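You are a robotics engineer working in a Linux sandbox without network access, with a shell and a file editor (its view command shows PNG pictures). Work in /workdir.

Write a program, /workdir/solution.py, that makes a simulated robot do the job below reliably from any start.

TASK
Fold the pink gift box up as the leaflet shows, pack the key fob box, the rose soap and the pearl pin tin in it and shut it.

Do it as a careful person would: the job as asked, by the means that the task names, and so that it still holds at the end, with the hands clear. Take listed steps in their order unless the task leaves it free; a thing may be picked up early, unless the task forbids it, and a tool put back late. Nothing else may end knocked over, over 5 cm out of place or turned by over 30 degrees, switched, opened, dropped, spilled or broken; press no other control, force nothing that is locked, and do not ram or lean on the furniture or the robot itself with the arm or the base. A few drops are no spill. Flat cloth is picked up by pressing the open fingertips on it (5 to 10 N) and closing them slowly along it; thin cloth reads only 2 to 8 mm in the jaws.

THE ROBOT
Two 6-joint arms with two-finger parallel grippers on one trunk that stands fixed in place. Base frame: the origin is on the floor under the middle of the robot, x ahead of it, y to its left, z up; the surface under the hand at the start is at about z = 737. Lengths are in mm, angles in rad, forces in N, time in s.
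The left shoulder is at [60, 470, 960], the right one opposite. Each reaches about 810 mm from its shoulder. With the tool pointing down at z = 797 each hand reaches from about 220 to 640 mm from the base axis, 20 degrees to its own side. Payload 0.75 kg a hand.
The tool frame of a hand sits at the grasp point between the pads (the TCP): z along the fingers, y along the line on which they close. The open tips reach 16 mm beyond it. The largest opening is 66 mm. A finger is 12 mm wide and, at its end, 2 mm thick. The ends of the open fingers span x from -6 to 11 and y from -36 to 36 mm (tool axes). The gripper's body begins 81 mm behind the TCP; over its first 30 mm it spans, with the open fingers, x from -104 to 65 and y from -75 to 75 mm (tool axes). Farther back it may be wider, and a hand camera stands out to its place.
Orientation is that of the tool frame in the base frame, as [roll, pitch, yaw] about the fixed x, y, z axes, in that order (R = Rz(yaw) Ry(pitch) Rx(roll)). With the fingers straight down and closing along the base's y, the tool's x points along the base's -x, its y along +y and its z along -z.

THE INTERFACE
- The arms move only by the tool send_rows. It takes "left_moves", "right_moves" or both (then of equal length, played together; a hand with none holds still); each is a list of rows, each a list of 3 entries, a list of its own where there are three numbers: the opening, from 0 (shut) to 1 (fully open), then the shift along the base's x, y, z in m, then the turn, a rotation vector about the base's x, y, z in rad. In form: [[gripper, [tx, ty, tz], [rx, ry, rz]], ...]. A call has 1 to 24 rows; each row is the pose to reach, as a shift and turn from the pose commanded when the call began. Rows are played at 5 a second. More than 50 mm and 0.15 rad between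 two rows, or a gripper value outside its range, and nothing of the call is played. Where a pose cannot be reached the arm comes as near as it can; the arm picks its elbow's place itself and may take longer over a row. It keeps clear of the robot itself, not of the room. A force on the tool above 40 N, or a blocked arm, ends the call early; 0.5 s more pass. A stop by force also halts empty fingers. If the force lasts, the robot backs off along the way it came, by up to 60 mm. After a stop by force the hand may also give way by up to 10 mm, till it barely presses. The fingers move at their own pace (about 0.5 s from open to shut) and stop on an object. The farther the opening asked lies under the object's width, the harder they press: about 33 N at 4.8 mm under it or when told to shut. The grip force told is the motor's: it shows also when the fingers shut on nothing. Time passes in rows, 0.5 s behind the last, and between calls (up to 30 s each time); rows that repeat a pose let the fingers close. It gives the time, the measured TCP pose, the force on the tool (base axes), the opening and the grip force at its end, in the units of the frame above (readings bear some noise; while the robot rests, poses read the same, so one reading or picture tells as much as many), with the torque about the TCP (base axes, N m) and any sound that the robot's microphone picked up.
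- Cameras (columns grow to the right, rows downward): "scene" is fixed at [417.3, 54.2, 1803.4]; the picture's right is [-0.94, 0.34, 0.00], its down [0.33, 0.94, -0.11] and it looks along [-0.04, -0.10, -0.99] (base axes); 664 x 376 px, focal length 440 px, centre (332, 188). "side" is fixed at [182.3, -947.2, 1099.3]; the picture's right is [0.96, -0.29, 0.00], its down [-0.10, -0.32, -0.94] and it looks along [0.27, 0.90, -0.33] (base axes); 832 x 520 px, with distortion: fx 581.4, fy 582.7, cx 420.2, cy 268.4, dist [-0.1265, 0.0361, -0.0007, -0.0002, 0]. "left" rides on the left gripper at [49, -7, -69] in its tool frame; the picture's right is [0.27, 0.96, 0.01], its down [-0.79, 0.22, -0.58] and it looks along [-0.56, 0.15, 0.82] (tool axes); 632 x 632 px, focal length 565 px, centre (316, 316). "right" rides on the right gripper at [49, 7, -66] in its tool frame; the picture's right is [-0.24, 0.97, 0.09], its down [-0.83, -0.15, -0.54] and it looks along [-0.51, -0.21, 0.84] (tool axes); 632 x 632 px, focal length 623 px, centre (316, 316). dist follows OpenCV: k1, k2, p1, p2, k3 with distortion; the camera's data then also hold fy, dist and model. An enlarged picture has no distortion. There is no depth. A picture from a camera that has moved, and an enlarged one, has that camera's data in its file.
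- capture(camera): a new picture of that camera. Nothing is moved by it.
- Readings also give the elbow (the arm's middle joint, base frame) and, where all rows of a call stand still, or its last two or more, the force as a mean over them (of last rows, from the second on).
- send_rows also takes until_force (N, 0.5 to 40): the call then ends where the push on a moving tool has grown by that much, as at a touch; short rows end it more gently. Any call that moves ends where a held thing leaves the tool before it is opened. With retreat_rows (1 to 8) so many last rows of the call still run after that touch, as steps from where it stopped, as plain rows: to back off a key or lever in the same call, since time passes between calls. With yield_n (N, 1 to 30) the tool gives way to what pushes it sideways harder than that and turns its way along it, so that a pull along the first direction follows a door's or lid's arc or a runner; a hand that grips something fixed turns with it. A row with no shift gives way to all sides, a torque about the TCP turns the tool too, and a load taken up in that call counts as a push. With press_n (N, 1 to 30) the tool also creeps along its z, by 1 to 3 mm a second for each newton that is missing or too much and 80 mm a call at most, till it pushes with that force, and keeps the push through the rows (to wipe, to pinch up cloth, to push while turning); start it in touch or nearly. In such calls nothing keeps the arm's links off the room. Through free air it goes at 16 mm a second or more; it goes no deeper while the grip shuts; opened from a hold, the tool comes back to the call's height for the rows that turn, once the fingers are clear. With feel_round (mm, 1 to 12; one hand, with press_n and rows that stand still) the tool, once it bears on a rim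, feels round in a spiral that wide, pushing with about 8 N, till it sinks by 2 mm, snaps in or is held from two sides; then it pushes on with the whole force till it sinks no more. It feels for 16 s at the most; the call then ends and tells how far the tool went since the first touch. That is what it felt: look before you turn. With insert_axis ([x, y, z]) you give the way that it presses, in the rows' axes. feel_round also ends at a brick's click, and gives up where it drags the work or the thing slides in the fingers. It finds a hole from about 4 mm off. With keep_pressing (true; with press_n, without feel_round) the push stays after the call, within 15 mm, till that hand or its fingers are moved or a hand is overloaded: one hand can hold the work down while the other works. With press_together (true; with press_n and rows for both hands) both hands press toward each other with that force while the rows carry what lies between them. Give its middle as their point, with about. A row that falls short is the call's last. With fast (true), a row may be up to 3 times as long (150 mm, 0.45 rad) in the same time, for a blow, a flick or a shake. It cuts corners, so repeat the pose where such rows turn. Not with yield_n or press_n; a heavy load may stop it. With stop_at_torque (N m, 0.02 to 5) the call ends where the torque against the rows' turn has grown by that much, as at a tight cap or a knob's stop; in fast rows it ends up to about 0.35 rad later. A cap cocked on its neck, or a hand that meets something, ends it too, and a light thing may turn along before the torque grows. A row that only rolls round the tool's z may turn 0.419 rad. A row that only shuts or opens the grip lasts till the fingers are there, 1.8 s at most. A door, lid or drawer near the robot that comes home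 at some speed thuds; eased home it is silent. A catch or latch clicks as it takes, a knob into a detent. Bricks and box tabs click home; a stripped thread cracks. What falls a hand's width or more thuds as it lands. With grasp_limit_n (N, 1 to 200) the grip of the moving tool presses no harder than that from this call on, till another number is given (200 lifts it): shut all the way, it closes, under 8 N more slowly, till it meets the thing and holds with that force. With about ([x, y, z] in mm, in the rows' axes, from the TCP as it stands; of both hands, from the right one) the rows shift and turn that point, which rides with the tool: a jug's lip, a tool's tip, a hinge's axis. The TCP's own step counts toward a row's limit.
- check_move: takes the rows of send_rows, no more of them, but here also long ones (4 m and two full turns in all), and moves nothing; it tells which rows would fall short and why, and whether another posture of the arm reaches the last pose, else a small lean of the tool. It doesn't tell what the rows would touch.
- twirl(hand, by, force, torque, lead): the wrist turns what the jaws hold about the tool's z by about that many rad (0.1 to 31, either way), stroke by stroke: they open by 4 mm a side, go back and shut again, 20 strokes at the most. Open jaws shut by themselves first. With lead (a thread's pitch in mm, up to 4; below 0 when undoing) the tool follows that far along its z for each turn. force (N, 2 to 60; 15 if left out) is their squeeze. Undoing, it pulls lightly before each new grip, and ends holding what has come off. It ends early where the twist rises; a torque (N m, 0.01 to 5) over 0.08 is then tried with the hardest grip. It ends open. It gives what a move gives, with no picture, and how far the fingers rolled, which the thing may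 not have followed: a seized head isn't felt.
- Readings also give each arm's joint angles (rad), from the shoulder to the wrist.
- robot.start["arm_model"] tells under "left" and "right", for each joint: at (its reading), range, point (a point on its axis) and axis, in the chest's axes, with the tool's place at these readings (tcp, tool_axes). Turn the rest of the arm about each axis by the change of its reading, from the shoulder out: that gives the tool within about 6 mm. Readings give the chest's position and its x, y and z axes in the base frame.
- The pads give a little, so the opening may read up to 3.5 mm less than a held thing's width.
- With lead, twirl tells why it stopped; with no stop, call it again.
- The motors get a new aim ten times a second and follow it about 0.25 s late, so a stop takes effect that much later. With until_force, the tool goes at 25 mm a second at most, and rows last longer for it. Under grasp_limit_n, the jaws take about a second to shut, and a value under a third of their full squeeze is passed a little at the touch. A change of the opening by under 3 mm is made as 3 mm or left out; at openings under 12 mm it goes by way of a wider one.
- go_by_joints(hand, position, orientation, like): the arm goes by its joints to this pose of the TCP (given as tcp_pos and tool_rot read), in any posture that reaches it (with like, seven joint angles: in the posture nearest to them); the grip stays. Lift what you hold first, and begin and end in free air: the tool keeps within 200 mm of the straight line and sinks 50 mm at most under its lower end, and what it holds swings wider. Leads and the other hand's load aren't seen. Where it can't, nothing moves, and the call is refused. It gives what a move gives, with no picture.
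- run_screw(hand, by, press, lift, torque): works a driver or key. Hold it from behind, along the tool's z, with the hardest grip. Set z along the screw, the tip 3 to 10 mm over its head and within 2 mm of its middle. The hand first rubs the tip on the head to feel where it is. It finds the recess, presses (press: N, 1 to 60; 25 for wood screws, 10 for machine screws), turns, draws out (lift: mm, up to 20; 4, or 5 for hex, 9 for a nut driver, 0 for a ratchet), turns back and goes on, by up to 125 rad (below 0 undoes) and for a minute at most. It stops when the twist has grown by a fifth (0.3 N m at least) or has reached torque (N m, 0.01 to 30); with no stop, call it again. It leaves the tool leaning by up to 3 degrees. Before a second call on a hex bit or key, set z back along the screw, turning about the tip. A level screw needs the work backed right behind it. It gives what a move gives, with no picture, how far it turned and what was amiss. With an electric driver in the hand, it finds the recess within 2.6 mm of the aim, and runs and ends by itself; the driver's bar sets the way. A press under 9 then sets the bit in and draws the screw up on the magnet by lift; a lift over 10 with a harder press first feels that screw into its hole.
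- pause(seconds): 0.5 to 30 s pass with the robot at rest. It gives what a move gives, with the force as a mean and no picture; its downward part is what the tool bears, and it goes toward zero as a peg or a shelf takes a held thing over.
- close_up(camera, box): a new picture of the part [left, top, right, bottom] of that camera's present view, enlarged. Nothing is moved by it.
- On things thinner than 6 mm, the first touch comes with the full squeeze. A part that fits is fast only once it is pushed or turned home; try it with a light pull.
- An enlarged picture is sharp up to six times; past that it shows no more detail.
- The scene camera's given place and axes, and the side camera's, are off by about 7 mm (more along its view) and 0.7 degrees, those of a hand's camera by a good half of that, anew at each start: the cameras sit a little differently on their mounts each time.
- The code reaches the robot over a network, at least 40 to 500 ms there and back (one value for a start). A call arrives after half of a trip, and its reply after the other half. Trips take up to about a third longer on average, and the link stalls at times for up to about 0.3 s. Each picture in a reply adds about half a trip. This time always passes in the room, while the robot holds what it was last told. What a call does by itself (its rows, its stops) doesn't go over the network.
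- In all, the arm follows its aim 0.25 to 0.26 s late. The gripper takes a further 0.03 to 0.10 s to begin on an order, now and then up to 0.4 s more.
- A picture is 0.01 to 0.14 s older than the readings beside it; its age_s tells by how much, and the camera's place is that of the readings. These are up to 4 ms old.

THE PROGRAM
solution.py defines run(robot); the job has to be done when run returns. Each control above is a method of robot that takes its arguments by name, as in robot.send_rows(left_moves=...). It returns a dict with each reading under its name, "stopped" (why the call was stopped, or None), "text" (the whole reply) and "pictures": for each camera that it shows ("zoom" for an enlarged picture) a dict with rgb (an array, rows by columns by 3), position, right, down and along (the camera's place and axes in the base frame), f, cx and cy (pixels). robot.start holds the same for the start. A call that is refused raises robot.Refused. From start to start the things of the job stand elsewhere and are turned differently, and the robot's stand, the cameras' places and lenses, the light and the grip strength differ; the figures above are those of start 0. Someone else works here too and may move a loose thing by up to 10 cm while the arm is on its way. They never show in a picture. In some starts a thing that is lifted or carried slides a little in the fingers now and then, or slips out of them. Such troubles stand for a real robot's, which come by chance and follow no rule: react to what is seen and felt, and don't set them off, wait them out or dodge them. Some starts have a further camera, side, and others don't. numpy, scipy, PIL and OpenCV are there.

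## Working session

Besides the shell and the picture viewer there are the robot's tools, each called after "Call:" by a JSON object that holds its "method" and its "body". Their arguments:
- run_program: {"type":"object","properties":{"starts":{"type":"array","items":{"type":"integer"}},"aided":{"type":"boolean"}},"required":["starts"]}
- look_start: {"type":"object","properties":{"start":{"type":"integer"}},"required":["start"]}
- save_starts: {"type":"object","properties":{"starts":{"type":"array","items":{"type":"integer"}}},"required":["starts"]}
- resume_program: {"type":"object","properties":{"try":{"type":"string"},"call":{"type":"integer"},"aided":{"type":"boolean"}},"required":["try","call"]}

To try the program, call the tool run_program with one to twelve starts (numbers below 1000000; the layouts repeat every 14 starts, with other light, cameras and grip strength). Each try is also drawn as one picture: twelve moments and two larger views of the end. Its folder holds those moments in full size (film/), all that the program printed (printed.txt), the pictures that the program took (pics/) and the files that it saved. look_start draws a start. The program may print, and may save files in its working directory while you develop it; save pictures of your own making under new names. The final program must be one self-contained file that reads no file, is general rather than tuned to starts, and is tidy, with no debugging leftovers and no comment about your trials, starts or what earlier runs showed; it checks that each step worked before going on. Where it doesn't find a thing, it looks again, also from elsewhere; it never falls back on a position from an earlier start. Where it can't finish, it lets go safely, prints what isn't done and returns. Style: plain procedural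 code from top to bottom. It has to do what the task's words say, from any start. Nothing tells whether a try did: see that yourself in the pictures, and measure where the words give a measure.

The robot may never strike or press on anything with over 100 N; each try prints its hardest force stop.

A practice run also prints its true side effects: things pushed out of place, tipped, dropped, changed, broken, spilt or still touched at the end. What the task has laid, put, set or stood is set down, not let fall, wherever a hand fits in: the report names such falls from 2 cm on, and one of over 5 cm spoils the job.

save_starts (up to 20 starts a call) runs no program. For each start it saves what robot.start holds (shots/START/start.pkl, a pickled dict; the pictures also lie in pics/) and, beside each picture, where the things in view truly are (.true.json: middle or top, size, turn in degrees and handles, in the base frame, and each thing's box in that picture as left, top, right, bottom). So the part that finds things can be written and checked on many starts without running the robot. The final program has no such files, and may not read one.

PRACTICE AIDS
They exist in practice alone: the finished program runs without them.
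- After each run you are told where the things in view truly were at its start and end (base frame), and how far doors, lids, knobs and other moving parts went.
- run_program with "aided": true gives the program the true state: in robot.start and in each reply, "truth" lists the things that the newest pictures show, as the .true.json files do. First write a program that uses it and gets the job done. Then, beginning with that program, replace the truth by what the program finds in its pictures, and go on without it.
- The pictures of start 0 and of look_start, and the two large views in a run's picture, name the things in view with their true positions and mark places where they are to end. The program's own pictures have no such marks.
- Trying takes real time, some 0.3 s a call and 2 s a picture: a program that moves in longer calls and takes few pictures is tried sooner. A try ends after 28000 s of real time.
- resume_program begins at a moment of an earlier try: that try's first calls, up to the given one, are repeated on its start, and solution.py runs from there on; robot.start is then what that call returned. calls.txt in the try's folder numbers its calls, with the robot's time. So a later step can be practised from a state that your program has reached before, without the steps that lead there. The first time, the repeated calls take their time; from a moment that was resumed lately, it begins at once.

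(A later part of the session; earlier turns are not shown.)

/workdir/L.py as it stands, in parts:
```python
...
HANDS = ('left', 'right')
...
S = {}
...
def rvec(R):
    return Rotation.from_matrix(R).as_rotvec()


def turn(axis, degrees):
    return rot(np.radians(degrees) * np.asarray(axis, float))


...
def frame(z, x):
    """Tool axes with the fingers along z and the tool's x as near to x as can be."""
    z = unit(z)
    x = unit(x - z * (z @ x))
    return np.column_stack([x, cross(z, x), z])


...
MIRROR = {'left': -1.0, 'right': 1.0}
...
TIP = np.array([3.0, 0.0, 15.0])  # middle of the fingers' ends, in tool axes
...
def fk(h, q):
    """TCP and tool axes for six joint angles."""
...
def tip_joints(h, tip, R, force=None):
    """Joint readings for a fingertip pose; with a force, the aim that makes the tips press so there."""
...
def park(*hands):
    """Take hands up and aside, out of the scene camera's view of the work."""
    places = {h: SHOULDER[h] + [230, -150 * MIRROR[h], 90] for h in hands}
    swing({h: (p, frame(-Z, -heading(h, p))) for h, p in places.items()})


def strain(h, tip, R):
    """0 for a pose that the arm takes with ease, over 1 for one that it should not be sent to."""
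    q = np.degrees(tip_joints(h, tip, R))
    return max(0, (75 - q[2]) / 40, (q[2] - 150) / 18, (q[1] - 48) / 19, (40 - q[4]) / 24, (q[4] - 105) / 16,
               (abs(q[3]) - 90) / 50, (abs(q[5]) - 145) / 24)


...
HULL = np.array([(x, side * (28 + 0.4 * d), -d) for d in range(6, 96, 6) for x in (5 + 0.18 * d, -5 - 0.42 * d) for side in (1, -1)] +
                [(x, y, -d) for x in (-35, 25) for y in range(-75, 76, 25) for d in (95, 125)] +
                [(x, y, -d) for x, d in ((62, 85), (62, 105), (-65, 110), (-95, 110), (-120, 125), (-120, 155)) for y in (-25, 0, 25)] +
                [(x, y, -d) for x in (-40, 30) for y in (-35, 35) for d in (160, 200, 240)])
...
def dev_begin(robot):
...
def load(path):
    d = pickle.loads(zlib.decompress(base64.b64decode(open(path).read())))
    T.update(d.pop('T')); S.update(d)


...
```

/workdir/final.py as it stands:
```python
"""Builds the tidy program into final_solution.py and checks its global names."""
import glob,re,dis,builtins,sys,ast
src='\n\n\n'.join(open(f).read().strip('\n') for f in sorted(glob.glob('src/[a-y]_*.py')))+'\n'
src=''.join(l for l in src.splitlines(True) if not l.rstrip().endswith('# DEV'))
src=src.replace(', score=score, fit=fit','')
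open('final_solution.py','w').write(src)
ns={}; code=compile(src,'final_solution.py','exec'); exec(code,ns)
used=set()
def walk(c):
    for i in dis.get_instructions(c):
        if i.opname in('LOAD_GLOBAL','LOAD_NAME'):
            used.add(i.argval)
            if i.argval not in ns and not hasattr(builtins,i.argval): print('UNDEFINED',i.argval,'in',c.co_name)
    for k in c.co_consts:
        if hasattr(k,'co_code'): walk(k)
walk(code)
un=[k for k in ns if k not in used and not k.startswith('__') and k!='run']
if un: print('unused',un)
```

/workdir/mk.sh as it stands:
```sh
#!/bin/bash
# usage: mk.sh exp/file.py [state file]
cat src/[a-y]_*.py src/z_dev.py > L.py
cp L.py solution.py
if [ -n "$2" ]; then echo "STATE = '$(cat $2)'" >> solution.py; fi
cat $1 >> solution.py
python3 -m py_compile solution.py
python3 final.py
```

```bash
cd /workdir; cat src/f_fold.py
```

```text
# ---------------------------------------------------------------- folding

def width(h):
    return S['reply'][h + '_gripper_width']


def felt(h):
    return np.linalg.norm(S['reply'][h + '_contact_force'])


def friction(h, tip, R):
    """How much the joints' friction adds to the force that a hand reads when it presses down."""
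    return np.abs(tip_joints(h, tip + Z, R) - tip_joints(h, tip, R)) @ (SLACK * STIFFNESS) * 1000


def easy_axes(h, places, across=None):
    """Axes, as upright as the reach allows, in which a hand gets to all these places."""
    out = heading(h, np.mean(places, axis=0))
    choices = []
    for lean in np.arange(0, 1.01, 0.1):
        for x in [-out] if across is None else [cross(across, Z), cross(Z, across)]:
            R = frame(lean * out - Z, x)
            choices.append((max(strain(h, p, R) for p in places) + lean / 2, R))
    return min(choices, key=lambda c: c[0])[1]


def hover(h, tip, R, grip, height=90):
    """Bring the fingers to a height over a place, rising first if they are low."""
    level = max(tip[2] + height, S['pose'][2] + 90)
    if aim(h)[0][2] < level - 15:
        move(h, np.r_[aim(h)[0][:2], level])
    swing({h: (np.r_[tip[:2], level], R)}, grip)


def poses_to(goal):
    """The box's poses on the straight way to another one."""
    change = goal - S['pose']
    return [S['pose'] + t * change for t in np.linspace(0, 1, 3 + int(max(np.linalg.norm(change[:2]) / 6, abs(change[3]) / 2)))]


def draw_to(goal, *hands):
    """Slide the box to another pose with the hand that holds it, or with the hands that hold it down."""
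    paths, ends = {}, {}
    for h in hands:
        tip, R, force = S['goal'][h]
        spot = in_box(np.r_[tip_now(h)[:2], tip[2]])
        paths[h] = [to(at(*spot, pose=pose), turn(Z, (pose[3] - S['pose'][3]) * (len(hands) == 1)) @ R, force=force) for pose in poses_to(goal)]
        ends[h] = paths[h][-1][0]
    together(80, **paths)
    for _ in range(2):
        together(**{h: [to(aim(h)[0] + (ends[h] - tip_now(h)) * [1, 1, 0], force=S['goal'][h][2])] for h in hands})
    together(**{h: [to(np.r_[tip_now(h)[:2], ends[h][2]], force=S['goal'][h][2])] for h in hands})
    S['pose'] = goal


def slide_blank():
    """Press on the flat blank with both hands and draw it to where both reach all its parts."""
    look()
    goal = station(392, np.clip(S['pose'][1] * near_side(), -30, -10))
    for _ in range(5):
        if np.linalg.norm((goal - S['pose']) * [1, 0.6, 0, 2.5]) < 16:
            return
        clear_room(poses_to(goal) + [station(365, 0)])
        before = S['pose']
        spots = {h: at(0, y, CARD) for h, y in zip(roles(), (-160, 180 if at(0, 180)[1] * near_side() > -300 else 110))}
        for h, spot in spots.items():
            hover(h, spot, easy_axes(h, [spot, at(*in_box(spot), pose=goal)]), 0)
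            move(h, spot + 14 * Z)
        look()
        if np.linalg.norm(S['pose'] - before) < 12:
            together(**{h: [spots[h], to(force=-7 * Z)] for h in HANDS})
            draw_to(goal, *HANDS)
        together(100, **{h: [to(), tip_now(h) + 10 * Z, tip_now(h) + 70 * Z] for h in HANDS})
        park(*HANDS)
        look()
    raise RuntimeError('the flat box does not slide to where both hands reach it')


def rocking_axes(h, hinge, out, leans):
    """Axes of a hand that straddles a crease, tilted along it as little as the reach allows."""
    crease = cross(out, Z)
    choices = []
    for tilt in np.radians(np.arange(-30, 31, 5)):
        for x in (crease, -crease):
            R = frame(np.sin(tilt) * crease - np.cos(tilt) * Z, x)
            worst = max(strain(h, hinge + turn(crease, a) @ (25 * out), turn(crease, a) @ R) for a in leans)
            choices.append((2 * worst**2 + abs(tilt) + 0.3 * (x @ heading(h, hinge)), R))
    return min(choices, key=lambda c: c[0])[1]


def raise_flap(h, name, hinge, length):
    """Raise a flap with one hand, crease it past upright, and end holding it upright.

    One finger stands on the card inside the crease, the other squeezes the flap's cut edge, and the
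    hand rocks on the first. Each rock leaves the flap resting higher, till the fingers shut on its faces."""
    out = way(*PANELS[name][1])
    R = rocking_axes(h, hinge, out, (-3, 20, 44))
    crease, press = cross(out, Z), min(18, 25 - friction(h, hinge, R))
    hinge = foot = hinge + (CARD + 5 * abs(R[2, 0])) * Z

    def rocked(a, gap, force, grip=None, height=0):
        return to(foot + height * Z + turn(crease, a) @ out * gap / 2, turn(crease, a) @ R, grip, -force * Z)

    def drift(a):
        return out * ((tip_now(h) - foot) @ out - width(h) / 2 * np.cos(np.radians(a)))
    for stroke in range(9):
        resting = max(0, S['angle'][name])
        reach = length * np.cos(np.radians(resting))
        foot, force = hinge - min(61 - reach, 16) * out, press if resting < 15 else min(press, 13)
        if stroke == 0:
            hover(h, *rocked(-2, OPENING, 0)[:2], 1)
            move(h, rocked(-2, OPENING, 0, height=25))
        move(h, rocked(-2, OPENING, 0, height=9))
        if resting > 31:
            break
        push(h, rocked(-2, OPENING, 0), rocked(-2, OPENING, force))
        push(h, rocked(-2, OPENING - 4, force, (reach - 12) / OPENING), rest=5, grasp_limit_n=14)
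        foot = foot + drift(0)
        inside, last = width(h) + 1 - reach, 0
        while last < 40 and width(h) > reach - 8 and inside > 1:
            last += 8.4
            push(h, *[rocked(a, width(h) - 4, force - a / 12) for a in np.linspace(last - 7, last, 4)], grasp_limit_n=14 + last / 100)
            force -= max(0, felt(h) - 28)
            if width(h) > reach - 8:
                S['angle'][name] = max(resting, 0.55 * (last + resting) - 3)
        if width(h) < reach - 8 and (resting > 20 and last or S['reply'][h + '_grasp_force'] > 3):
            S['angle'][name] = 32
        tr('rocked %d' % last + G(h), h)  # DEV
        foot = foot + drift(last)
        hinge = foot + max(inside - 2, -4) * out
        push(h, rocked(last, width(h), 5), rocked(last, OPENING, 5, 1), *[rocked(a, OPENING, 5) for a in np.arange(last, -2, -5)],
             rocked(-2, OPENING, 0, height=9))
    else:
        raise RuntimeError('the flap slips from the fingers')
    closing = zip((-2, -2, 2, 7, 12, 14, 14, 10, 5, 0), np.linspace(60, 0, 10))
    push(h, rocked(-2, OPENING, 0), *[rocked(a, gap + 6, 6, gap / OPENING) for a, gap in closing], rest=3, grasp_limit_n=25)
    tr('pinch' + G(h), h)  # DEV
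    require(width(h) < 12, 'the flap does not come up')
    foot = foot + drift(0)
    push(h, *[rocked(a, CARD, 1) for a in range(0, 40, 3)], grasp_limit_n=200)
    push(h, *[rocked(a, CARD, 0) for a in np.linspace(39, -5, 8)])


def let_go(h, opening=0.7, rise=75):
    push(h, to(grip=opening), to(), to(), aim(h)[0] + rise * Z, speed=120, grasp_limit_n=200)


def easy_across(h, place, across, lean=20):
    """Axes of fingers that close along a level line, and lean about it, if they can, by so many degrees."""
    along = cross(across, Z)
    along = along * np.sign(along @ heading(h, place))
    choices = []
    for tilt in np.radians(np.arange(0, 41, 5)):
        for x, dislike in ((along, 0), (-along, 0.2)):
            R = frame(np.sin(tilt) * along - np.cos(tilt) * Z, x)
            choices.append((2 * strain(h, place, R)**2 + abs(tilt - np.radians(lean)) + dislike, R))
    return min(choices, key=lambda c: c[0])[1]


def hold_down(h, place, across, force, opening, lean=20):
    """Press on a place with both fingertips of a hand."""
    R = easy_across(h, place, across, lean)
    tip = place + 5 * abs(R[2, 0]) * Z
    hover(h, tip, R, opening)
    move(h, tip + 12 * Z)
    push(h, tip, to(force=-force * Z))


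def hold_box(h, y, force, goal, lean=20):
    """Hold the box down at y on its middle line, and draw it to the goal if it lies elsewhere."""
    before = S['pose']
    hold_down(h, at(0, y, CARD), way(1, 0), force, 1, lean)
    look()
    require(np.linalg.norm(S['pose'] - before) < 20, 'the box has been moved')
    for slack in (10, 18):
        if np.linalg.norm((S['pose'] - goal) * [1, 0.7, 0, 2]) > slack:
            draw_to(goal, h)
            look()


def fold_ear(h, ear, angle):
    """Pinch an ear from above and twist it round its crease into the box."""
    (_, sx, sy), first = ear, S['angle'][ear]
    hinge, spin = at(86.5 * sx, 78.3 * sy, 35), sx * sy
    choices = []
    for lean in np.arange(0, 0.4, 0.05):
        for flip in (1, -1):
            tilt = turn(cross(heading(h, hinge), Z), np.degrees(lean))
            R = frame(-Z, way(0, sy * flip))
            path = [(hinge + turn(Z, spin * a) @ way(0, 36 * sy), tilt @ turn(Z, spin * a) @ R) for a in np.linspace(max(first, 15), angle, 22)]
            choices.append((2 * max(strain(h, *p) for p in path[::3])**2 + 2 * lean + max(np.abs(np.diff([tip_joints(h, *p)[5] for p in path]))), path))
    path = min(choices, key=lambda c: c[0])[1]
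    tip = hinge + turn(Z, spin * first) @ way(0, 36 * sy)
    hover(h, tip, path[0][1], 0.8, height=60)
    move(h, tip)
    push(h, path[0][0], to(grip=0), rest=3, grasp_limit_n=200)
    S['angle'][ear] = 85
    push(h, *[to(*p) for p in path[1:]], speed=100)
    tr('twisted' + G(h), h)  # DEV
    push(h, *[to(*p) for p in path[:10:-1]], speed=100)
    let_go(h, 0.5, 60)


def polar(r, a):
    return r * np.array([np.cos(np.radians(a)), np.sin(np.radians(a))])


def press_over(h, sx, angle):
    """Push a standing side right over and press it down, so that it springs back only to upright."""
    hinge, out = at(86.5 * sx, 25, CARD / 2), way(sx, 0)
    now = min(S['angle']['side', sx], 85)

    def finger(a, r, behind=2.5):
        return hinge + (polar(r, a) + polar(behind, a - 90)) @ [out, Z]

    def reached():
        return np.degrees(np.arctan2((tip_now(h) - hinge)[2], (tip_now(h) - hinge) @ out))
    start = hinge + (polar(53, now)[0] + 25) * out + polar(36, now)[1] * Z
    hover(h, start, easy_across(h, hinge, out, 15), 0, height=55)
    move(h, start)
    push(h, *[finger(a, 41) for a in np.linspace(now, 105, 3)])
    for a in [115, 125, 135, *range(141, 178, 4)]:
        if reached() < angle and felt(h) < 25:
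            insist(h, finger(a, 47))
    for force in range(3, 19, 3):
        if reached() < angle and felt(h) < 34:
            push(h, to(force=-force * unit(Z + 0.3 * out)), rest=3)
    tr('pressed %.0f' % reached(), h)  # DEV
    relax(h)
    push(h, *[finger(a, 44) for a in (145, 130, 110, 90, 75)], finger(75, 44) + 40 * Z, speed=100)


SIDES = [('side', 1), ('side', -1)]
EARS = [('ear', sx, sy) for sy in (-1, 1) for sx in (1, -1)]


def under(angle, *panels):
    """Those of these panels that are folded by less than this angle."""
    return [name for name in panels if S['angle'][name] < angle]


def lift_sides():
    """Crease the sides that still lie flat."""
    front, rear = roles()
    look(*SIDES)
    for sx, x, y in ((near_side(), 392, 30), (-near_side(), 365, 45)):
        if under(45, ('side', sx)):
            hold_box(front, -115, 9, station(x, -20))
            raise_flap(rear, ('side', sx), at(86.5 * sx, y), 53)
            S['angle']['side', sx] = 62
            let_go(rear)
            let_go(front, 1)
            park(*HANDS)
            look(*SIDES)
    require(not under(45, *SIDES), 'a side does not stay up')


def square_sides():
    """Press the sides that lean outward further over."""
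    front, rear = roles()
    look(*SIDES, *EARS)
    for least, angle in ((87, 149.5), (86, 154.5)):
        if under(least, *SIDES):
            hold_box(front, -115, 14, station(370, -20))
            for _, sx in under(least, *SIDES):
                S['angle'].update({('ear', sx, 1): -25, ('ear', sx, -1): -25})
                press_over(rear, sx, angle)
                S['angle']['side', sx] = 90
            let_go(front, 1)
            park(*HANDS)
            look(*SIDES, *EARS)
    require(not under(82, *SIDES), 'a side does not stand upright')


def fold_ears():
    """Twist the ears that do not yet stand across the tray."""
    look(*SIDES, *EARS)
    for angle in (162, 172):
        for h, sy, y in zip(roles(), (-1, 1), (118, -120)):
            if ears := under(78, ('ear', 1, sy), ('ear', -1, sy)):
                hold_box(OTHER[h], y, 9, station(365, -5), 25)
                for ear in ears:
                    fold_ear(h, ear, angle)
                let_go(OTHER[h], 1)
                park(*HANDS)
                look(*SIDES, *EARS)
    require(not under(74, *EARS), 'an ear does not stay in')


def roll_front(h):
    """Raise the front wall by its creased inner wall, roll that over the ears, and end pinching both walls."""
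    out = way(0, -1)
    crease = cross(out, Z)

    def on_wall(wall, r):
        return [-81.6, 1.5] + polar(r, 180 - wall)

    def between(outer, inner=None):
        gap = polar(46, 52) if inner is None else np.subtract(inner, outer)
        return to(at(-15 * near_side(), *outer + gap / 2), turn(crease, -np.degrees(np.arctan2(gap[1], gap[0]))) @ R, np.linalg.norm(gap) / OPENING)
    if S['angle']['front'] < 14:
        raise_flap(h, 'inner', at(0, -141.2), 51.3)
        push(h, *[to(at(0, *on_wall(a, 57) + [0, 4]), turn(crease, 5 + a / 5) @ aim(h)[1]) for a in range(0, 65, 8)], rest=4)
        tr('lifted', h)  # DEV
        S['angle'].update(front=21, top=15, inner=50)
        push(h, to(grip=0.6), to(), at(0, -125, 115), speed=120)
        park(h)
        look('front', 'inner')
    R = rocking_axes(h, at(-15 * near_side(), -81.6, 30), out, (-52, -25, 5))
    hover(h, *between((-205, 90))[:3], height=0)
    move(h, between((-198, 22)))
    push(h, *[between(on_wall(wall, 42) - polar(2, 90 - wall)) for wall in (25, 37, 50, 65, 78, 89)])
    for outer, inner in (((-89, 42), (-51, 70)), ((-95, 48), (-50, 61)), ((-95, 46), (-50, 53)), ((-93, 40), (-52, 45)),
                         ((-91, 36), (-53, 41)), ((-90, 33), (-55, 37)), ((-89, 30), (-57, 33)), ((-88, 27), (-60, 29)),
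                         ((-86, 22), (-66, 23))):
        insist(h, between(outer, inner))
        require(effort(h)[2] > -24, 'the inner wall does not go down between the sides')
    tr('rolled' + G(h) + str(effort(h)), h)  # DEV
    relax(h)
    push(h, between((-78.4, 20), (-78.3, 20)), rest=4)
    push(h, to(force=-6 * Z), rest=4)
    S['angle'].update(front=90, top=81, inner=99)
    tr('pinched' + G(h), h)  # DEV
    require(4 < width(h) < 13, 'the fingers do not hold the double wall')


def click_tabs(front, rear):
    """Press on the fold of the pinched front wall till its tabs click into their slots."""
    near = near_side()
    swing({rear: (at(80 * near, 10, 110), frame(way(-0.3 * near, -0.5, -1), way(0.3 * near, -1)))}, 0)
    push(front, to(grip=0, force=-3 * Z), rest=4, grasp_limit_n=7)
    look()

    def fold(z):
        return at(69 * near, in_box(tip_now(front))[1] + 2.5, z)
    move(rear, fold(85))
    move(rear, fold(66))
    height = 60
    for stroke in range(24):
        height = min(height, in_box(tip_now(rear))[2])
        if S['clicks'] or felt(rear) > 33 or height < 49:
            break
        if S['reply'][front + '_grasp_force'] > 12:
            push(front, to(grip=0, force=-3 * Z), grasp_limit_n=6.9 - stroke / 100)
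        insist(rear, fold(height - 4.5))
        if not S['clicks'] and felt(rear) > 18:
            push(rear, to(), rest=10)
        tr('   press' + G(front), rear, front)  # DEV
    for grip in (0.2, 0, 0.2):
        if not S['clicks']:
            push(front, to(grip=grip, force=-3 * Z), rest=6, grasp_limit_n=200)
    tr('click %d' % S['clicks'] + G(front), rear)  # DEV
    relax(rear)
    push(rear, fold(110) + way(15 * near, 40))
    push(front, to(grip=0, force=-8 * Z), rest=3, grasp_limit_n=200)
    park(rear)
    require(S['clicks'], 'the tabs do not click')


def lock_front():
    """Make the double front wall. The front hand goes on holding it."""
    front, rear = roles()
    if not S['clicks']:
        if S['angle']['front'] > 60:
            S['angle'].update(front=48, top=33, inner=74)
        look('front', 'inner')
        hold_box(rear, 110, 10, station(370, -8), 30)
        roll_front(front)
        let_go(rear, 1)
        click_tabs(front, rear)
```

```bash
cd /workdir; cat src/h_pack.py; sed -n '/^def find_gift/,$p' src/h_gift.py; ls runs/084_start27/pics | tr '\n' ' '; cat lastpics.py
```

```text
# ---------------------------------------------------------------- moving the gifts

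# For each gift: its place in the box (toward the robot, toward the lid) and the ways it may lie there.
PLACES = {FOB: (-33, 2, (90, 270)), SOAP: (37, -24, (0, 180)), TIN: (32, 40, (90, 270))}
# Points on the outside of a hand, from its fingertips in the tool's axes: fingers, rail, cameras, wrist.
HULL = np.array([(x, side * (28 + 0.4 * d), -d) for d in range(6, 96, 6) for x in (5 + 0.18 * d, -5 - 0.42 * d) for side in (1, -1)] +
                [(x, y, -d) for x in (-35, 25) for y in range(-75, 76, 25) for d in (95, 125)] +
                [(x, y, -d) for x, d in ((62, 85), (62, 105), (-65, 110), (-95, 110), (-120, 125), (-120, 155)) for y in (-25, 0, 25)] +
                [(x, y, -d) for x in (-40, 30) for y in (-35, 35) for d in (160, 200, 240)])


def room(tip, R, panels=PANELS):
    """How near a hand in this pose comes to these panels of the box."""
    points = tip + HULL @ R.T
    gaps = []
    for name in panels:
        axes, low, high = S['bounds'][name]
        gaps.append(np.maximum(0, np.maximum(low - points @ axes, points @ axes - high)))
    return np.linalg.norm(gaps, axis=2).min()


def carry_path(h, name, first, stops):
    """Poses that take a gift through stops (x, y, spin), or None where the lid or the arm's reach forbids it.

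    The gift stays low, rises only for the tray's walls, and leans only where the arm is stretched."""
    far = np.r_[0, np.cumsum(np.linalg.norm(np.diff(stops, axis=0), axis=1) + 1e-3)]
    path = []
    for d in np.linspace(0, far[-1], 4 + int(far[-1] / 25)):
        x, y, spin = [np.interp(d, far, values) for values in np.transpose(stops)]
        place, R = np.array([x, y, S['pose'][2] + 36]), turn(Z, spin) @ first
        if S['angle']['front'] > 45 and np.linalg.norm(np.maximum(0, np.abs(in_box(place)[:2]) - 88)) < RADII[name] + 35:
            place[2] += 38
        beyond = np.linalg.norm(place - (WRIST + TIP[2]) * R[:, 2] - SHOULDER[h]) - 580
        lean = np.clip(beyond / 3.3, 0, min(d, far[-1] - d, 70) / 2)
        place, R = place + 0.6 * lean * Z, turn(cross(heading(h, place), Z), lean) @ R
        if x < 240 or strain(h, place, R) > 1.15 or room(place, R, ['lid', 'flap'] + WINGS) < 22:
            return None
        path.append((place, R))
    return path if np.abs(np.diff([tip_joints(h, *pose) for pose in path], axis=0)).max() < 1.5 else None


def grips(gift, place, yaws):
    """Ways (cost, hand, axes, spin) to take a gift and lay it on a place at one of these yaws, the easiest first."""
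    start, choices = gift['place'], []
    for h in HANDS:
        for yaw in np.arange(0, 360, 20) if gift['name'] == TIN else gift['yaw'] + np.array([0, 180]):
            for tilt in range(-40, 41, 10):
                first = frame(-Z, turn(Z, yaw) @ X) @ turn(Y, tilt)
                picking = max(strain(h, start + z * Z, first) for z in (5, 90))
                if picking > 1.15 or room(start + 4 * Z, first) < 1:
                    continue
                for spin in [(last - yaw) % 360 - back for last in yaws for back in (0, 360)]:
                    last = turn(Z, spin) @ first
                    worst = max(picking, *[strain(h, place + z * Z, last) for z in (5, 75)])
                    rolls = np.degrees([tip_joints(h, start, first)[5], tip_joints(h, place, last)[5]])
                    if worst < 1.15 and abs(spin) < 200 and room(place + 4 * Z, last) > 1:
                        choices.append((2 * worst**2 + abs(tilt) / 60 + np.abs(rolls).max() / 570 + abs(spin) / 900, h, first, spin))
    return sorted(choices, key=lambda c: c[0])


def plan_carry(gift, place, yaws):
    """The cost, the hand and the path that take a gift to a place, straight or by a lane beside the lid, or None."""
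    S['bounds'] = {name: (R, (faces @ R).min((0, 1)), (faces @ R).max((0, 1))) for name, (R, faces) in folded(S['pose'], S['angle']).items()}
    straight = gift['place'][:2] + np.outer([0, 0.2, 0.85, 1], (place - gift['place'])[:2])
    lanes = [np.array([straight[0], (x, straight[1, 1]), (x, at(0, y)[1]), straight[3]]) for x in range(470, 600, 25) for y in (70, 20)]
    for cost, h, first, spin in grips(gift, place, yaws)[:12]:
        for lane in [straight] + lanes:
            for share in ([0, 0.2, 0.85, 1], [0, 1, 1, 1], [0, 0, 0, 1]):
                if path := carry_path(h, gift['name'], first, np.c_[lane, spin * np.array(share)]):
                    return cost + np.abs(lane - straight).max() / 300, h, path
    return None


def pick(h, gift, R):
    """Look at a gift from close by, and take it if it still lies there. Tells whether the hand holds it."""
    hover(h, gift['place'] + 20 * R[:, 0] - 80 * R[:, 2], R, 1, height=0)
    seen = spot_gift(hand_view(h), gift['name'], gift['place'], 30)
    gift_note(seen, gift)  # DEV
    if not seen or np.linalg.norm(seen['place'] - gift['place']) > 22:
        return False
    spin = 0 if gift['name'] == TIN else (seen['yaw'] - gift['yaw'] + 90) % 180 - 90
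    if abs(spin) > 15:
        return False
    tip = seen['place'] + (4 + 5 * abs(R[2, 0]) + CARD * in_tray(seen['place'])) * Z
    move(h, to(tip + 26 * Z, turn(Z, spin) @ R))
    move(h, tip + 20 * Z)
    push(h, tip, rest=2)
    if tip_now(h)[2] > tip[2] + 8:
        return False
    push(h, to(grip=0), rest=6, grasp_limit_n=14)
    tr('held' + G(h), h)  # DEV
    return abs(width(h) - SIZES[gift['name']][1]) < 9


def carry(gift, h, path):
    """Take a gift along a path and set it down."""
    print('   carry', gift['name'], h, path[0][0][:2].round(), path[-1][0][:2].round(), 'tilt %.0f strain %.2f' % (np.degrees(np.arcsin(path[0][1][2, 0])), max(strain(h, *p) for p in path)))  # DEV
    if pick(h, gift, path[0][1]):
        held, (place, R) = width(h), path[-1]
        place = np.r_[place[:2], S['pose'][2] + 4 + 5 * abs(R[2, 0]) + CARD * in_tray(place)]
        move(h, *[to(*pose) for pose in path], speed=120)
        if width(h) > held - 5:
            move(h, place + 24 * Z, speed=80)
            push(h, place - Z, to(force=-2 * Z), speed=30)
        tr('down' + G(h), h)  # DEV
        push(h, to(grip=min(1, (held + 9) / OPENING)), to(), to(), path[-1][0], speed=100, grasp_limit_n=200)
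        move(h, *[to(tip + 15 * Z, R) for tip, R in path[::-1]])
    else:
        let_go(h, 1, 40)
    park(h)


def free_places(gift, outlines, near):
    """The best places on the bare table, clear of these outlines: near a point, easy to reach and in the open."""
    step, corner, radius = 4, np.array([150, -560]), RADII[gift['name']]
    picture = from_above(scene_view(), corner, (160, 280), step, S['pose'][2])
    red, light = tones(picture, S['table']['scene'])
    blue = cv2.blur(np.float32(tones(picture[..., ::-1], S['table']['scene'][::-1])[0] > 0.15), (15, 15))
    bare, clear = np.uint8((red < 0.07) & (light > -0.7) & (light < 0.2)), np.ones(red.shape, np.uint8)

    def cells(points):
        return ((points[..., :2] - corner) / step)[..., ::-1].round().astype(np.int32)
    cv2.circle(bare, cells(gift['place']).tolist(), (radius + 12) // step, 1, -1)
    for outline in outlines:
        cv2.fillPoly(clear, [cells(outline)], 0)
    for name in set(GIFTS) - {gift['name']}:
        cv2.circle(clear, cells(S['gifts'][name]['place']).tolist(), (RADII[name] + 8) // step, 0, -1)
    low = 1 - cv2.morphologyEx(np.uint8((light > 0.2) & (red < 0.3)), cv2.MORPH_OPEN, disc(4)) * clear
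    gaps = [step * cv2.distanceTransform(mask, cv2.DIST_L2, 5) - radius for mask in (cv2.medianBlur(bare, 3), clear, low | bare)]
    choices = []
    for i, j in 3 * np.argwhere(((gaps[0] > 8) & (gaps[1] > 14))[::3, ::3]):
        place = np.r_[corner + [step * i, step * j], S['pose'][2]]
        reach = min(np.linalg.norm((place - SHOULDER[h])[:2]) for h in HANDS)
        dislike = 3 * max(0, reach - 500) + 6 * max(0, 115 - radius - gaps[2][i, j]) + 150 * blue[i, j]
        if place[0] > 300 and np.linalg.norm(place - gift['place']) > 25:
            choices.append((np.linalg.norm(place[:2] - near[:2]) + dislike, place))
    places = []
    for _, place in sorted(choices, key=lambda c: c[0]):
        if len(places) < 8 and all(np.linalg.norm(place - p) > 30 for p in places):
            places.append(place)
    return places


def plan_aside(gift, places, suits):
    """The hand and the path that take a gift to the first of these places where it then suits, or None."""
    for place in places:
        if plan := plan_carry(gift, place, gift['yaw'] + np.arange(0, 360, 30)):
            _, h, path = plan
            if suits(dict(gift, place=place, yaw=gift['yaw'] + np.degrees(rvec(path[-1][1] @ path[0][1].T)[2]))):
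                return h, path
    return None


def set_aside(gift, outlines, suits=bool):
    """Take a gift to a free place that suits, or to where the other hand can take it there.

    One that no hand can grip is drawn nearer by its top. The box lies in the first of the outlines now."""
    free = free_places(gift, outlines, gift['place'])
    require(free, 'there is no room to set the %s aside' % gift['name'])
    plan = plan_aside(gift, free, suits)
    plan = plan or plan_aside(gift, free_places(gift, outlines[:1], (400, 0)), lambda moved: plan_aside(moved, free[:2], suits))
    if plan:
        return carry(gift, *plan)
    h = min(HANDS, key=lambda h: np.linalg.norm(gift['place'] - SHOULDER[h]))
    step = min(free, key=lambda p: np.linalg.norm(p - gift['place'] + 90 * heading(h, p))) - gift['place']
    print('   DRAW', gift['name'], h, step)  # DEV
    hold_down(h, gift['place'] + TALL * Z, cross(Z, heading(h, gift['place'])), 4, 0.25)
    push(h, to(aim(h)[0] + step * min(1, 110 / np.linalg.norm(step)), force=-4 * Z))
    let_go(h, 0.25)
    park(h)


def clear_room(poses):
    """Set those gifts aside that lie where the blank is to be slid and folded."""
    outlines = [np.float32(at(*BLANK.T, pose=pose)[:, :2]) for pose in poses]

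    def depth(name):
        return RADII[name] + max(cv2.pointPolygonTest(outline, S['gifts'][name]['place'][:2].tolist(), True) for outline in outlines)
    for _ in range(8):
        in_the_way = [name for name in GIFTS if depth(name) > 0]
        if not in_the_way:
            return
        name = min(in_the_way, key=depth)
        set_aside(S['gifts'][name], outlines)
        find_gift(name)
    raise RuntimeError('the gifts are still in the way')


def packed(name):
    """Whether the scene camera sees something that hides the card at a gift's place in the box."""
    x, y, _ = PLACES[name]
    view = scene_view([at(0, 0) + 120 * d for d in (X, -X, Y, -Y)])
    points = at(x * near_side() + GRID[..., 0] / 4, y + GRID[..., 1] / 4, TALL)
    print('   packed? %s %.2f' % (name, sample(card_cues(view)[0], project(view, points)).mean()))  # DEV
    return sample(card_cues(view)[0], project(view, points)).mean() < 0.45


def plan_packing(gift):
    x, y, yaws = PLACES[gift['name']]
    return plan_carry(gift, at(x * near_side(), y), S['pose'][3] + np.array(yaws))


def pack(name):
    """Put a gift at its place in the box, by way of a handier place on the table if need be."""
    for _ in range(4):
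        look()
        if packed(name):
            S['gifts'][name]['place'] = at(PLACES[name][0] * near_side(), PLACES[name][1])
            return
        gift = find_gift(name)
        if plan := plan_packing(gift):
            carry(gift, *plan[1:])
        else:
            set_aside(gift, [at(*np.transpose(strip(150, -150, 260)))], plan_packing)
    raise RuntimeError('the %s is not in the box' % name)

def find_gift(name):
    """Look for a gift till a close picture bears it out."""
    taken = [gift['place'] for other, gift in S['gifts'].items() if other != name]
    for view in search_views():
        wrong = []
        while len(wrong) < 3 and (gift := spot_gift(view, name, (450, 0), (320, 560), taken + wrong)):
            wrong.append(gift['place'])
            if view['camera'] == 'scene':
                gift = spot_gift(scene_view([gift['place'] + 85 * d for d in (X, -X, Y, -Y)]), name, gift['place'], 14)
            if gift and gift['sized']:
                gift_note(gift)  # DEV
                S['gifts'][name] = gift
                return gift
    raise RuntimeError('the %s is not to be found' % name)

000_left.json 000_left.png 000_right.json 000_right.png 000_scene.json 000_scene.png 000_side.json 000_side.png 002_scene.json 002_scene.png 003_zoom.json 003_zoom.png 006_left.json 006_left.png 008_left.json 008_left.png 011_left.json 011_left.png 015_left.json 015_left.png 018_left.json 018_left.png 024_right.json 024_right.png 028_right.json 028_right.png 031_right.json 031_right.png 035_right.json 035_right.png 038_right.json 038_right.png 042_zoom.json 042_zoom.png 043_scene.json 043_scene.png 044_zoom.json 044_zoom.png 045_scene.json 045_scene.png 046_zoom.json 046_zoom.png 047_scene.json 047_scene.png 048_zoom.json 048_zoom.png 049_zoom.json 049_zoom.png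 050_scene.json 050_scene.png 054_left.json 054_left.png 065_scene.json 065_scene.png 066_zoom.json 066_zoom.png 067_zoom.json 067_zoom.png 068_zoom.json 068_zoom.png 070_left.json 070_left.png 073_left.json 073_left.png 075_left.json 075_left.png 076_scene.json 076_scene.png 077_scene.json 077_scene.png 081_zoom.json 081_zoom.png 082_zoom.json 082_zoom.png 091_zoom.json 091_zoom.png 092_scene.json 092_scene.png 093_scene.json 093_scene.png 098_zoom.json 098_zoom.png 099_zoom.json 099_zoom.png 107_zoom.json 107_zoom.png 108_scene.json 108_scene.png 109_scene.json 109_scene.png 114_zoom.json 114_zoom.png 115_zoom.json 115_zoom.png 123_zoom.json 123_zoom.png 124_scene.json 124_scene.png 125_scene.json 125_scene.png 130_zoom.json 130_zoom.png 131_zoom.json 131_zoom.png import sys,glob,cv2,numpy as np
rows=[]
for r in sys.argv[1:]:
    r,_,sel=r.partition(':')
    fs=sorted(glob.glob('runs/%s/pics/*.png'%r))
    fs=[f for f in fs if int(f.split('/')[-1].split('_')[0]) in map(int,sel.split(','))] if sel else fs[-2:]+sorted(glob.glob('runs/%s/film/*'%r))[-1:]
    print(fs)
    ims=[cv2.imread(f) for f in fs]
    rows.append(np.hstack([cv2.resize(i,None,fx=330/i.shape[0],fy=330/i.shape[0],interpolation=cv2.INTER_AREA) for i in ims]))
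w=max(r.shape[1] for r in rows)
cv2.imwrite('v/a.png',np.vstack([np.pad(r,((0,0),(0,w-r.shape[1]),(0,0))) for r in rows]))
```

```bash
cd /workdir; python3 lastpics.py 084_start27:50,54,65; sed -n 41,48p runs/084_start27/calls.txt | cut -c1-250; sed -n '1,/^def find_gift/p' src/h_gift.py
```

```text
['runs/084_start27/pics/050_scene.png', 'runs/084_start27/pics/054_left.png', 'runs/084_start27/pics/065_scene.png']
41 85.8 s send_rows
42 86.0 s capture
43 87.7 s send_rows
44 89.0 s send_rows
45 90.8 s send_rows
46 95.7 s send_rows
47 98.0 s send_rows
48 102.8 s send_rows

# ---------------------------------------------------------------- finding the gifts

FOB, SOAP, TIN = GIFTS = ('key fob box', 'rose soap', 'pearl pin tin')
SIZES = {FOB: (86, 46), SOAP: (71, 46), TIN: (54, 54)}
RADII = {FOB: 50, SOAP: 43, TIN: 29}
LIKENESS = {FOB: 0.5, SOAP: 0.2, TIN: 0.5}
TALL = 19
GRID = np.dstack(np.mgrid[-64:65:2, -64:65:2])


def tones(picture, table):
    """Redness and lightness of each pixel, next to the green table's."""
    ratio = np.log((picture + 8) / (table + 8)).astype(np.float32)
    return ratio[..., 0] - ratio[..., 1], ratio[..., 1]


def patch(name, yaw, longer=0, wider=0, x=0, y=0):
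    """A gift's shape from above, at 2 mm a pixel, made longer and wider by so much."""
    u, v = np.moveaxis((GRID - [x, y]) @ turn(Z, yaw)[:2, :2], 2, 0)
    length, breadth = np.add(SIZES[name], (longer, wider)) / 2
    inside = (1 - np.hypot(u / length, v / breadth)) * length if name == TIN else np.minimum(length - np.abs(u), breadth - np.abs(v))
    return np.clip(inside / 2 + 0.5, 0, 1).astype(np.float32)


def spot_gift(view, name, middle, reach, taken=()):
    """The best likeness of a gift within reach of a point and away from the taken places, or None."""
    corner, level = np.subtract(middle[:2], reach) - 64, S['pose'][2] + 0.6 * TALL
    shown = dict(view, rgb=view['rgb'] * (1 - view['hidden'][..., None]))
    picture = from_above(shown, corner - 0.5, 2 * np.add(reach, (65, 65)), 1, level)
    seen = cv2.erode(np.float32(picture.max(2) > 0), disc(5))[::2, ::2]
    red, light = tones(cv2.resize(picture, None, fx=0.5, fy=0.5, interpolation=cv2.INTER_AREA), S['table'][view['camera']])
    rosy, ground = np.clip(3.5 * red - 1.3, 0, 1) * seen, np.clip(1.8 - 12 * red, 0, 1) * seen
    bright = np.clip(6 * light - 0.1, 0, 1) * np.clip(12 * red - 0.4, 0, 1)
    own = seen * (np.clip(-0.7 - 2.5 * light, 0, 1) * (1 - rosy) * (1 - ground) if name == FOB else bright)

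    def mean(image, weights):
        return cv2.matchTemplate(image, weights / weights.sum(), cv2.TM_CCORR)
    choices = []
    for yaw in range(0, 1 if name == TIN else 180, 9):
        if name == SOAP:
            core, ends = patch(name, yaw, -26, -6), patch(name, yaw, -3, -6) - patch(name, yaw, -15, -6)
            score = np.minimum(1.2 * mean(own, core), 1.5 * mean(rosy, ends)) - mean(rosy, core) / 2
        else:
            score = mean(own - rosy / 2, patch(name, yaw, -4, -4))
        score -= mean(own + 0.3 * (1 - ground), patch(name, yaw, 28, 28) - patch(name, yaw, 14, 14))
        for place in taken:
            cv2.circle(score, ((place[:2] - corner - 64) / 2).astype(int).tolist()[::-1], 18, -1, -1)
        choices.append((score.max(), np.unravel_index(score.argmax(), score.shape), yaw))
    score, (i, j), yaw = max(choices, key=lambda c: c[0])
    if score < LIKENESS[name] * (0.5 if np.max(reach) > 100 else 1):
        print('   no', name, 'score %.2f' % score)  # DEV
        return None
    card = cv2.morphologyEx(np.uint8(red > 0.4), cv2.MORPH_OPEN, disc(9)) * (1 - own)
    shape = (np.clip(16 * red - 1, 0, 1) * (1 - card))[i:i + 65, j:j + 65]
    fit = settle(lambda v: [2 * (patch(name, *v) - shape) * seen[i:i + 65, j:j + 65]], np.r_[yaw, 0, 0, 0, 0], np.full(5, 12), (3, 1.5))
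    place = np.r_[corner + 64 + [2 * i, 2 * j] + fit[3:], S['pose'][2]]
    return dict(name=name, place=place, yaw=fit[0], sized=np.abs(fit[1:3] - 2).max() < 14, score=score, fit=fit)


def search_views():
    """Pictures of the table: by the scene camera, then by each hand from several places."""
    yield scene_view()
    for h in HANDS:
        for bearing in (-5, 20, 45):
            out = turn(Z, MIRROR[h] * bearing) @ X
            swing({h: (SHOULDER[h] + 270 * out + 90 * Z, frame(-Z, -out))}, 1.0)
            yield hand_view(h)
        park(h)


def find_gift(name):
```

View /workdir/v/a.png

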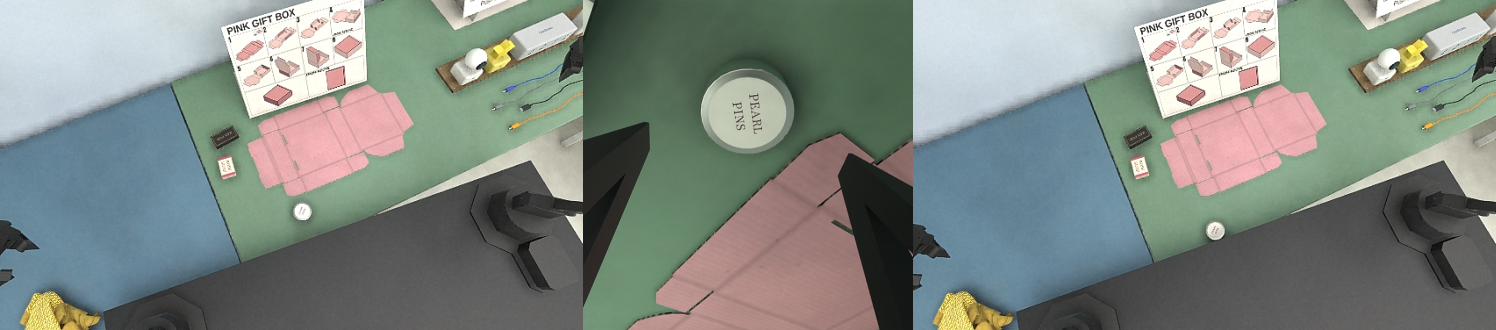

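```bash
cd /workdir; cat > exp/p9.py <<'EOF'

def run(robot):
    dev_begin(robot)
    park(*HANDS)
    rng = np.random.default_rng(1); out = []
    while len(out) < 400:
        h = HANDS[rng.integers(2)]
        p = np.array([rng.uniform(195, 290), -MIRROR[h] * rng.uniform(-30, 380), 735.])
        R = frame(-Z, turn(Z, rng.uniform(0, 360)) @ X) @ turn(Y, rng.uniform(-40, 40))
        if max(strain(h, p + z * Z, R) for z in (0, 110)) > 1.1: continue
        g = float(rng.integers(2))
        p0, R0 = S['command'][h]
        q0, q1 = S['aim'][h], tip_joints(h, p + 110 * Z, R)
        poses = [fk(h, q0 + (q1 - q0) * t) for t in (.25, .5, .75, 1)] + [(p - R @ TIP + z * Z, R) for z in range(95, -1, -5)]
        try:
            r = robot.check_move(**{h + '_moves': [[g, ((a - p0) / 1000).tolist(), rvec(B @ R0.T).tolist()] for a, B in poses]})
        except robot.Refused as e:
            print(e); continue
        out.append((h, p, R, g, r['text']))
    pickle.dump(out, open('probe.pkl', 'wb'))
    print(' ' * 3000, '.')
EOF
./mk.sh exp/p9.py
```

```text
(no output)
```

Call:
{"method": "run_program", "body": {"starts": [27], "aided": true}}

```text
start 27: the program ran to its end; ended at 94 s after 401 calls; force stops 0; side effects: none; picture: runs/085_start27/film.png
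truly, at the start (base frame, mm): pink gift box middle [465.0, -59.0, 737.0], turned -176.0 degrees; key fob box middle [577.0, 200.0, 745.0], turned 102.0 degrees; pink gift box inside top [466.0, -60.0, 738.0], turned -176.0 degrees; rose soap middle [476.0, 221.0, 745.0], turned 178.0 degrees; pearl pin tin middle [267.0, 47.0, 745.0], turned -42.0 degrees; pink gift box right side middle [353.0, -66.0, 737.0], turned to -0.0 degrees (shut 90.0, open 0.0); pink gift box right front ear middle [346.0, 42.0, 737.0], turned to -0.0 degrees (shut 90.0, open 0.0); pink gift box inner wall middle [455.0, 109.0, 737.0], turned to -0.0 degrees (shut 90.0, open 0.0); pink gift box right back ear middle [359.0, -173.0, 737.0], turned to 0.0 degrees (shut 90.0, open 0.0); pink gift box wall top middle [457.0, 79.0, 737.0], turned to -0.0 degrees (shut 90.0, open 0.0); pink gift box front wall middle [459.0, 49.0, 737.0], turned to -0.0 degrees (shut 90.0, open 0.0); pink gift box back wall middle [472.0, -167.0, 737.0], turned to -0.0 degrees (shut 90.0, open 0.0); pink gift box right lid wing middle [377.0, -279.0, 737.0], turned to 0.0 degrees (shut 90.0, open 0.0); pink gift box left front ear middle [572.0, 56.0, 737.0], turned to -0.0 degrees (shut 90.0, open 0.0); pink gift box lid middle [479.0, -270.0, 737.0], turned to 0.0 degrees (shut 90.0, open 0.0); pink gift box left side middle [578.0, -52.0, 737.0], turned to -0.0 degrees (shut 90.0, open 0.0)
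truly, at the end (base frame, mm): pink gift box middle [465.0, -59.0, 737.0], turned -176.0 degrees; key fob box middle [577.0, 200.0, 745.0], turned 102.0 degrees; pink gift box inside top [466.0, -60.0, 738.0], turned -176.0 degrees; rose soap middle [476.0, 221.0, 745.0], turned 178.0 degrees; pearl pin tin middle [267.0, 47.0, 745.0], turned -42.0 degrees; grey plug middle [384.0, -682.0, 741.0], turned 6.0 degrees
truly, parts that move: pink gift box right side turns from 90 (shut) to 0 (open) degrees: -0 at the start, -0 to -0 on the way, -0 at the end; pink gift box right front ear turns from 90 (shut) to 0 (open) degrees: -0 at the start, -0 to -0 on the way, -0 at the end; pink gift box inner wall turns from 90 (shut) to 0 (open) degrees: -0 at the start, -0 to -0 on the way, -0 at the end; pink gift box right back ear turns from 90 (shut) to 0 (open) degrees: 0 at the start, 0 to 0 on the way, 0 at the end; pink gift box wall top turns from 90 (shut) to 0 (open) degrees: -0 at the start, -0 to -0 on the way, -0 at the end; pink gift box front wall turns from 90 (shut) to 0 (open) degrees: -0 at the start, -0 to -0 on the way, -0 at the end; pink gift box back wall turns from 90 (shut) to 0 (open) degrees: -0 at the start, -0 to -0 on the way, -0 at the end; pink gift box right lid wing turns from 90 (shut) to 0 (open) degrees: 0 at the start, 0 to 0 on the way, 0 at the end
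                                                                                                                                                                                                                                                                                                                                                                                                                                                                                                                                                                                                                                                                                                                                                                                                                                                                                                                                                                                                                                                                                                                                                                                                                                                                                                                                                                                                                                                                                                                                                                                                                                                                                                                                                                                                                                                                                                                                                                                                                                                                                                                                                                                                                                                                                                                                                                                                                                                                                                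                                                                                                  .
```

```bash
cd /workdir; python3 -c "
import pickle,glob
o=pickle.load(open(glob.glob('runs/085*/probe.pkl')[0],'rb'))
for x in o[:4]: print(x[0],x[1].round(),x[4][:330],'...',x[4][-150:])
"
```

```text
left [285.  29. 735.] left hand would fall short: row 4, 5, 6, 7, 8, 9, 10, 11, 12, 13, 14, 15, 16, 17, 18, 19, 20, 21, 22, 23, 24 (row 4: joint 6 at its end (1 is at the shoulder); short by 32.0 mm and 0.768 rad; another posture of the arm reaches the last pose) ... 0, 21, 22, 23, 24 (row 4: joint 6 at its end (1 is at the shoulder); short by 32.0 mm and 0.768 rad; another posture of the arm reaches the last pose)
right [ 274. -138.  735.] right hand would fall short: row 13, 14, 15, 16, 17, 18, 19, 20, 21, 22, 23, 24 (row 13: the arm would meet the robot's body; short by 7.0 mm and 0.0 rad; no clear posture reaches the last pose from here; it does with the tool turned by [-0.157, 0.489, 0.0] rad about the base axes) ... by 7.0 mm and 0.0 rad; no clear posture reaches the last pose from here; it does with the tool turned by [-0.157, 0.489, 0.0] rad about the base axes)
right [ 246. -105.  735.] right hand would fall short: row 23, 24 (row 23: the arm would meet the robot's body; short by 4.0 mm and 0.0 rad; no clear posture reaches the last pose from here; it does with the tool turned by [-0.227, 0.122, 0.052] rad about the base axes) ...  4.0 mm and 0.0 rad; no clear posture reaches the last pose from here; it does with the tool turned by [-0.227, 0.122, 0.052] rad about the base axes)
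left [208. 135. 735.] left hand would fall short: row 5, 6, 7, 8, 9, 10, 11, 12, 13, 14, 15, 16, 17, 18, 19, 20, 21, 22, 23, 24 (row 5: the arm would meet the robot's body; short by 6.0 mm and 0.0 rad; no clear posture reaches the last pose from here) ... 18, 19, 20, 21, 22, 23, 24 (row 5: the arm would meet the robot's body; short by 6.0 mm and 0.0 rad; no clear posture reaches the last pose from here)
```

```bash
cd /workdir; cat > t9.py <<'EOF'
import pickle,glob,re,numpy as np
from L import *
o=pickle.load(open(glob.glob('runs/085*/probe.pkl')[0],'rb'))
D=[]
for h,p,R,g,t in o:
    m=re.search(r"\(row (\d+): the arm would meet the robot's body; short by ([\d.]+)",t)
    if m and int(m[1])>5: D.append((p+(95-5*(int(m[1])-5)+float(m[2]))*Z,R,g,1))
    elif 'fall short' not in t: D.append((p,R,g,0))
def gap(p,R):
    P=p+HULL@R.T
    d=np.hypot(np.maximum(0,P[:,0]-180),np.maximum(0,np.maximum(P[:,2]-833,790-P[:,2])))
    return d.min(),HULL[d.argmin()]
for hit in (1,0):
    for g in (0,1):
        G=np.array([gap(p,R)[0] for p,R,gg,k in D if k==hit and gg==g]); print(hit,g,len(G),np.percentile(G,[0,5,25,50,75,95,100]).round())
from collections import defaultdict
c=defaultdict(list)
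for p,R,g,k in D:
    if k: d,w=gap(p,R); c[(round(w[0]),abs(round(w[1])),round(w[2]))].append(round(d))
for k,v in sorted(c.items()): print(k,sorted(v)[::max(1,len(v)//6)],max(v))
EOF
python3 t9.py
```

```text
1 0 62 [0. 0. 1. 3. 5. 6. 7.]
1 1 66 [ 0.  0.  0.  2.  4.  7. 11.]
0 0 78 [ 0.  0.  8. 19. 38. 79. 97.]
0 1 70 [  0.   0.   5.  17.  36.  87. 111.]
(-120, 25, -125) [5] 5
(-43, 64, -90) [0, 0] 0
(-40, 62, -84) [0, 0, 4, 6] 6
(-38, 59, -78) [0] 0
(-35, 57, -72) [0] 0
(-33, 54, -66) [0] 0
(-30, 52, -60) [1, 1, 3] 3
(-28, 50, -54) [0, 4] 4
(-25, 47, -48) [1] 1
(-23, 45, -42) [3, 4, 4] 4
(-20, 42, -36) [4, 4, 11] 11
(-18, 40, -30) [3, 5] 5
(-15, 38, -24) [3] 3
(-13, 35, -18) [0, 2, 3, 4, 4, 5] 5
(-10, 33, -12) [1, 2, 4] 4
(-8, 30, -6) [1, 2, 5, 7] 7
(6, 30, -6) [1, 1, 2, 2, 3, 4, 7] 7
(7, 33, -12) [2, 3, 3, 4] 4
(8, 35, -18) [5] 5
(9, 38, -24) [1, 1, 4, 4, 4, 5] 5
(10, 40, -30) [0, 0, 2, 3, 3, 4, 5] 5
(11, 42, -36) [4, 5, 5, 5] 5
(13, 45, -42) [0, 1, 1, 3, 3, 4, 6] 6
(14, 47, -48) [4, 5, 5, 6, 6, 6] 6
(15, 50, -54) [4, 5, 5, 6] 6
(16, 52, -60) [5, 6, 6, 7, 7] 7
(17, 54, -66) [7] 7
(19, 59, -78) [0] 0
(20, 62, -84) [0, 0, 0, 0, 2, 4] 4
(21, 64, -90) [0, 0, 1, 2, 4] 4
(25, 75, -95) [0, 0, 0, 0, 0, 0, 0, 3] 3
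(62, 0, -85) [0, 0, 0, 0, 0] 0
(62, 25, -85) [0, 0, 0, 0, 0, 2, 6] 6
```

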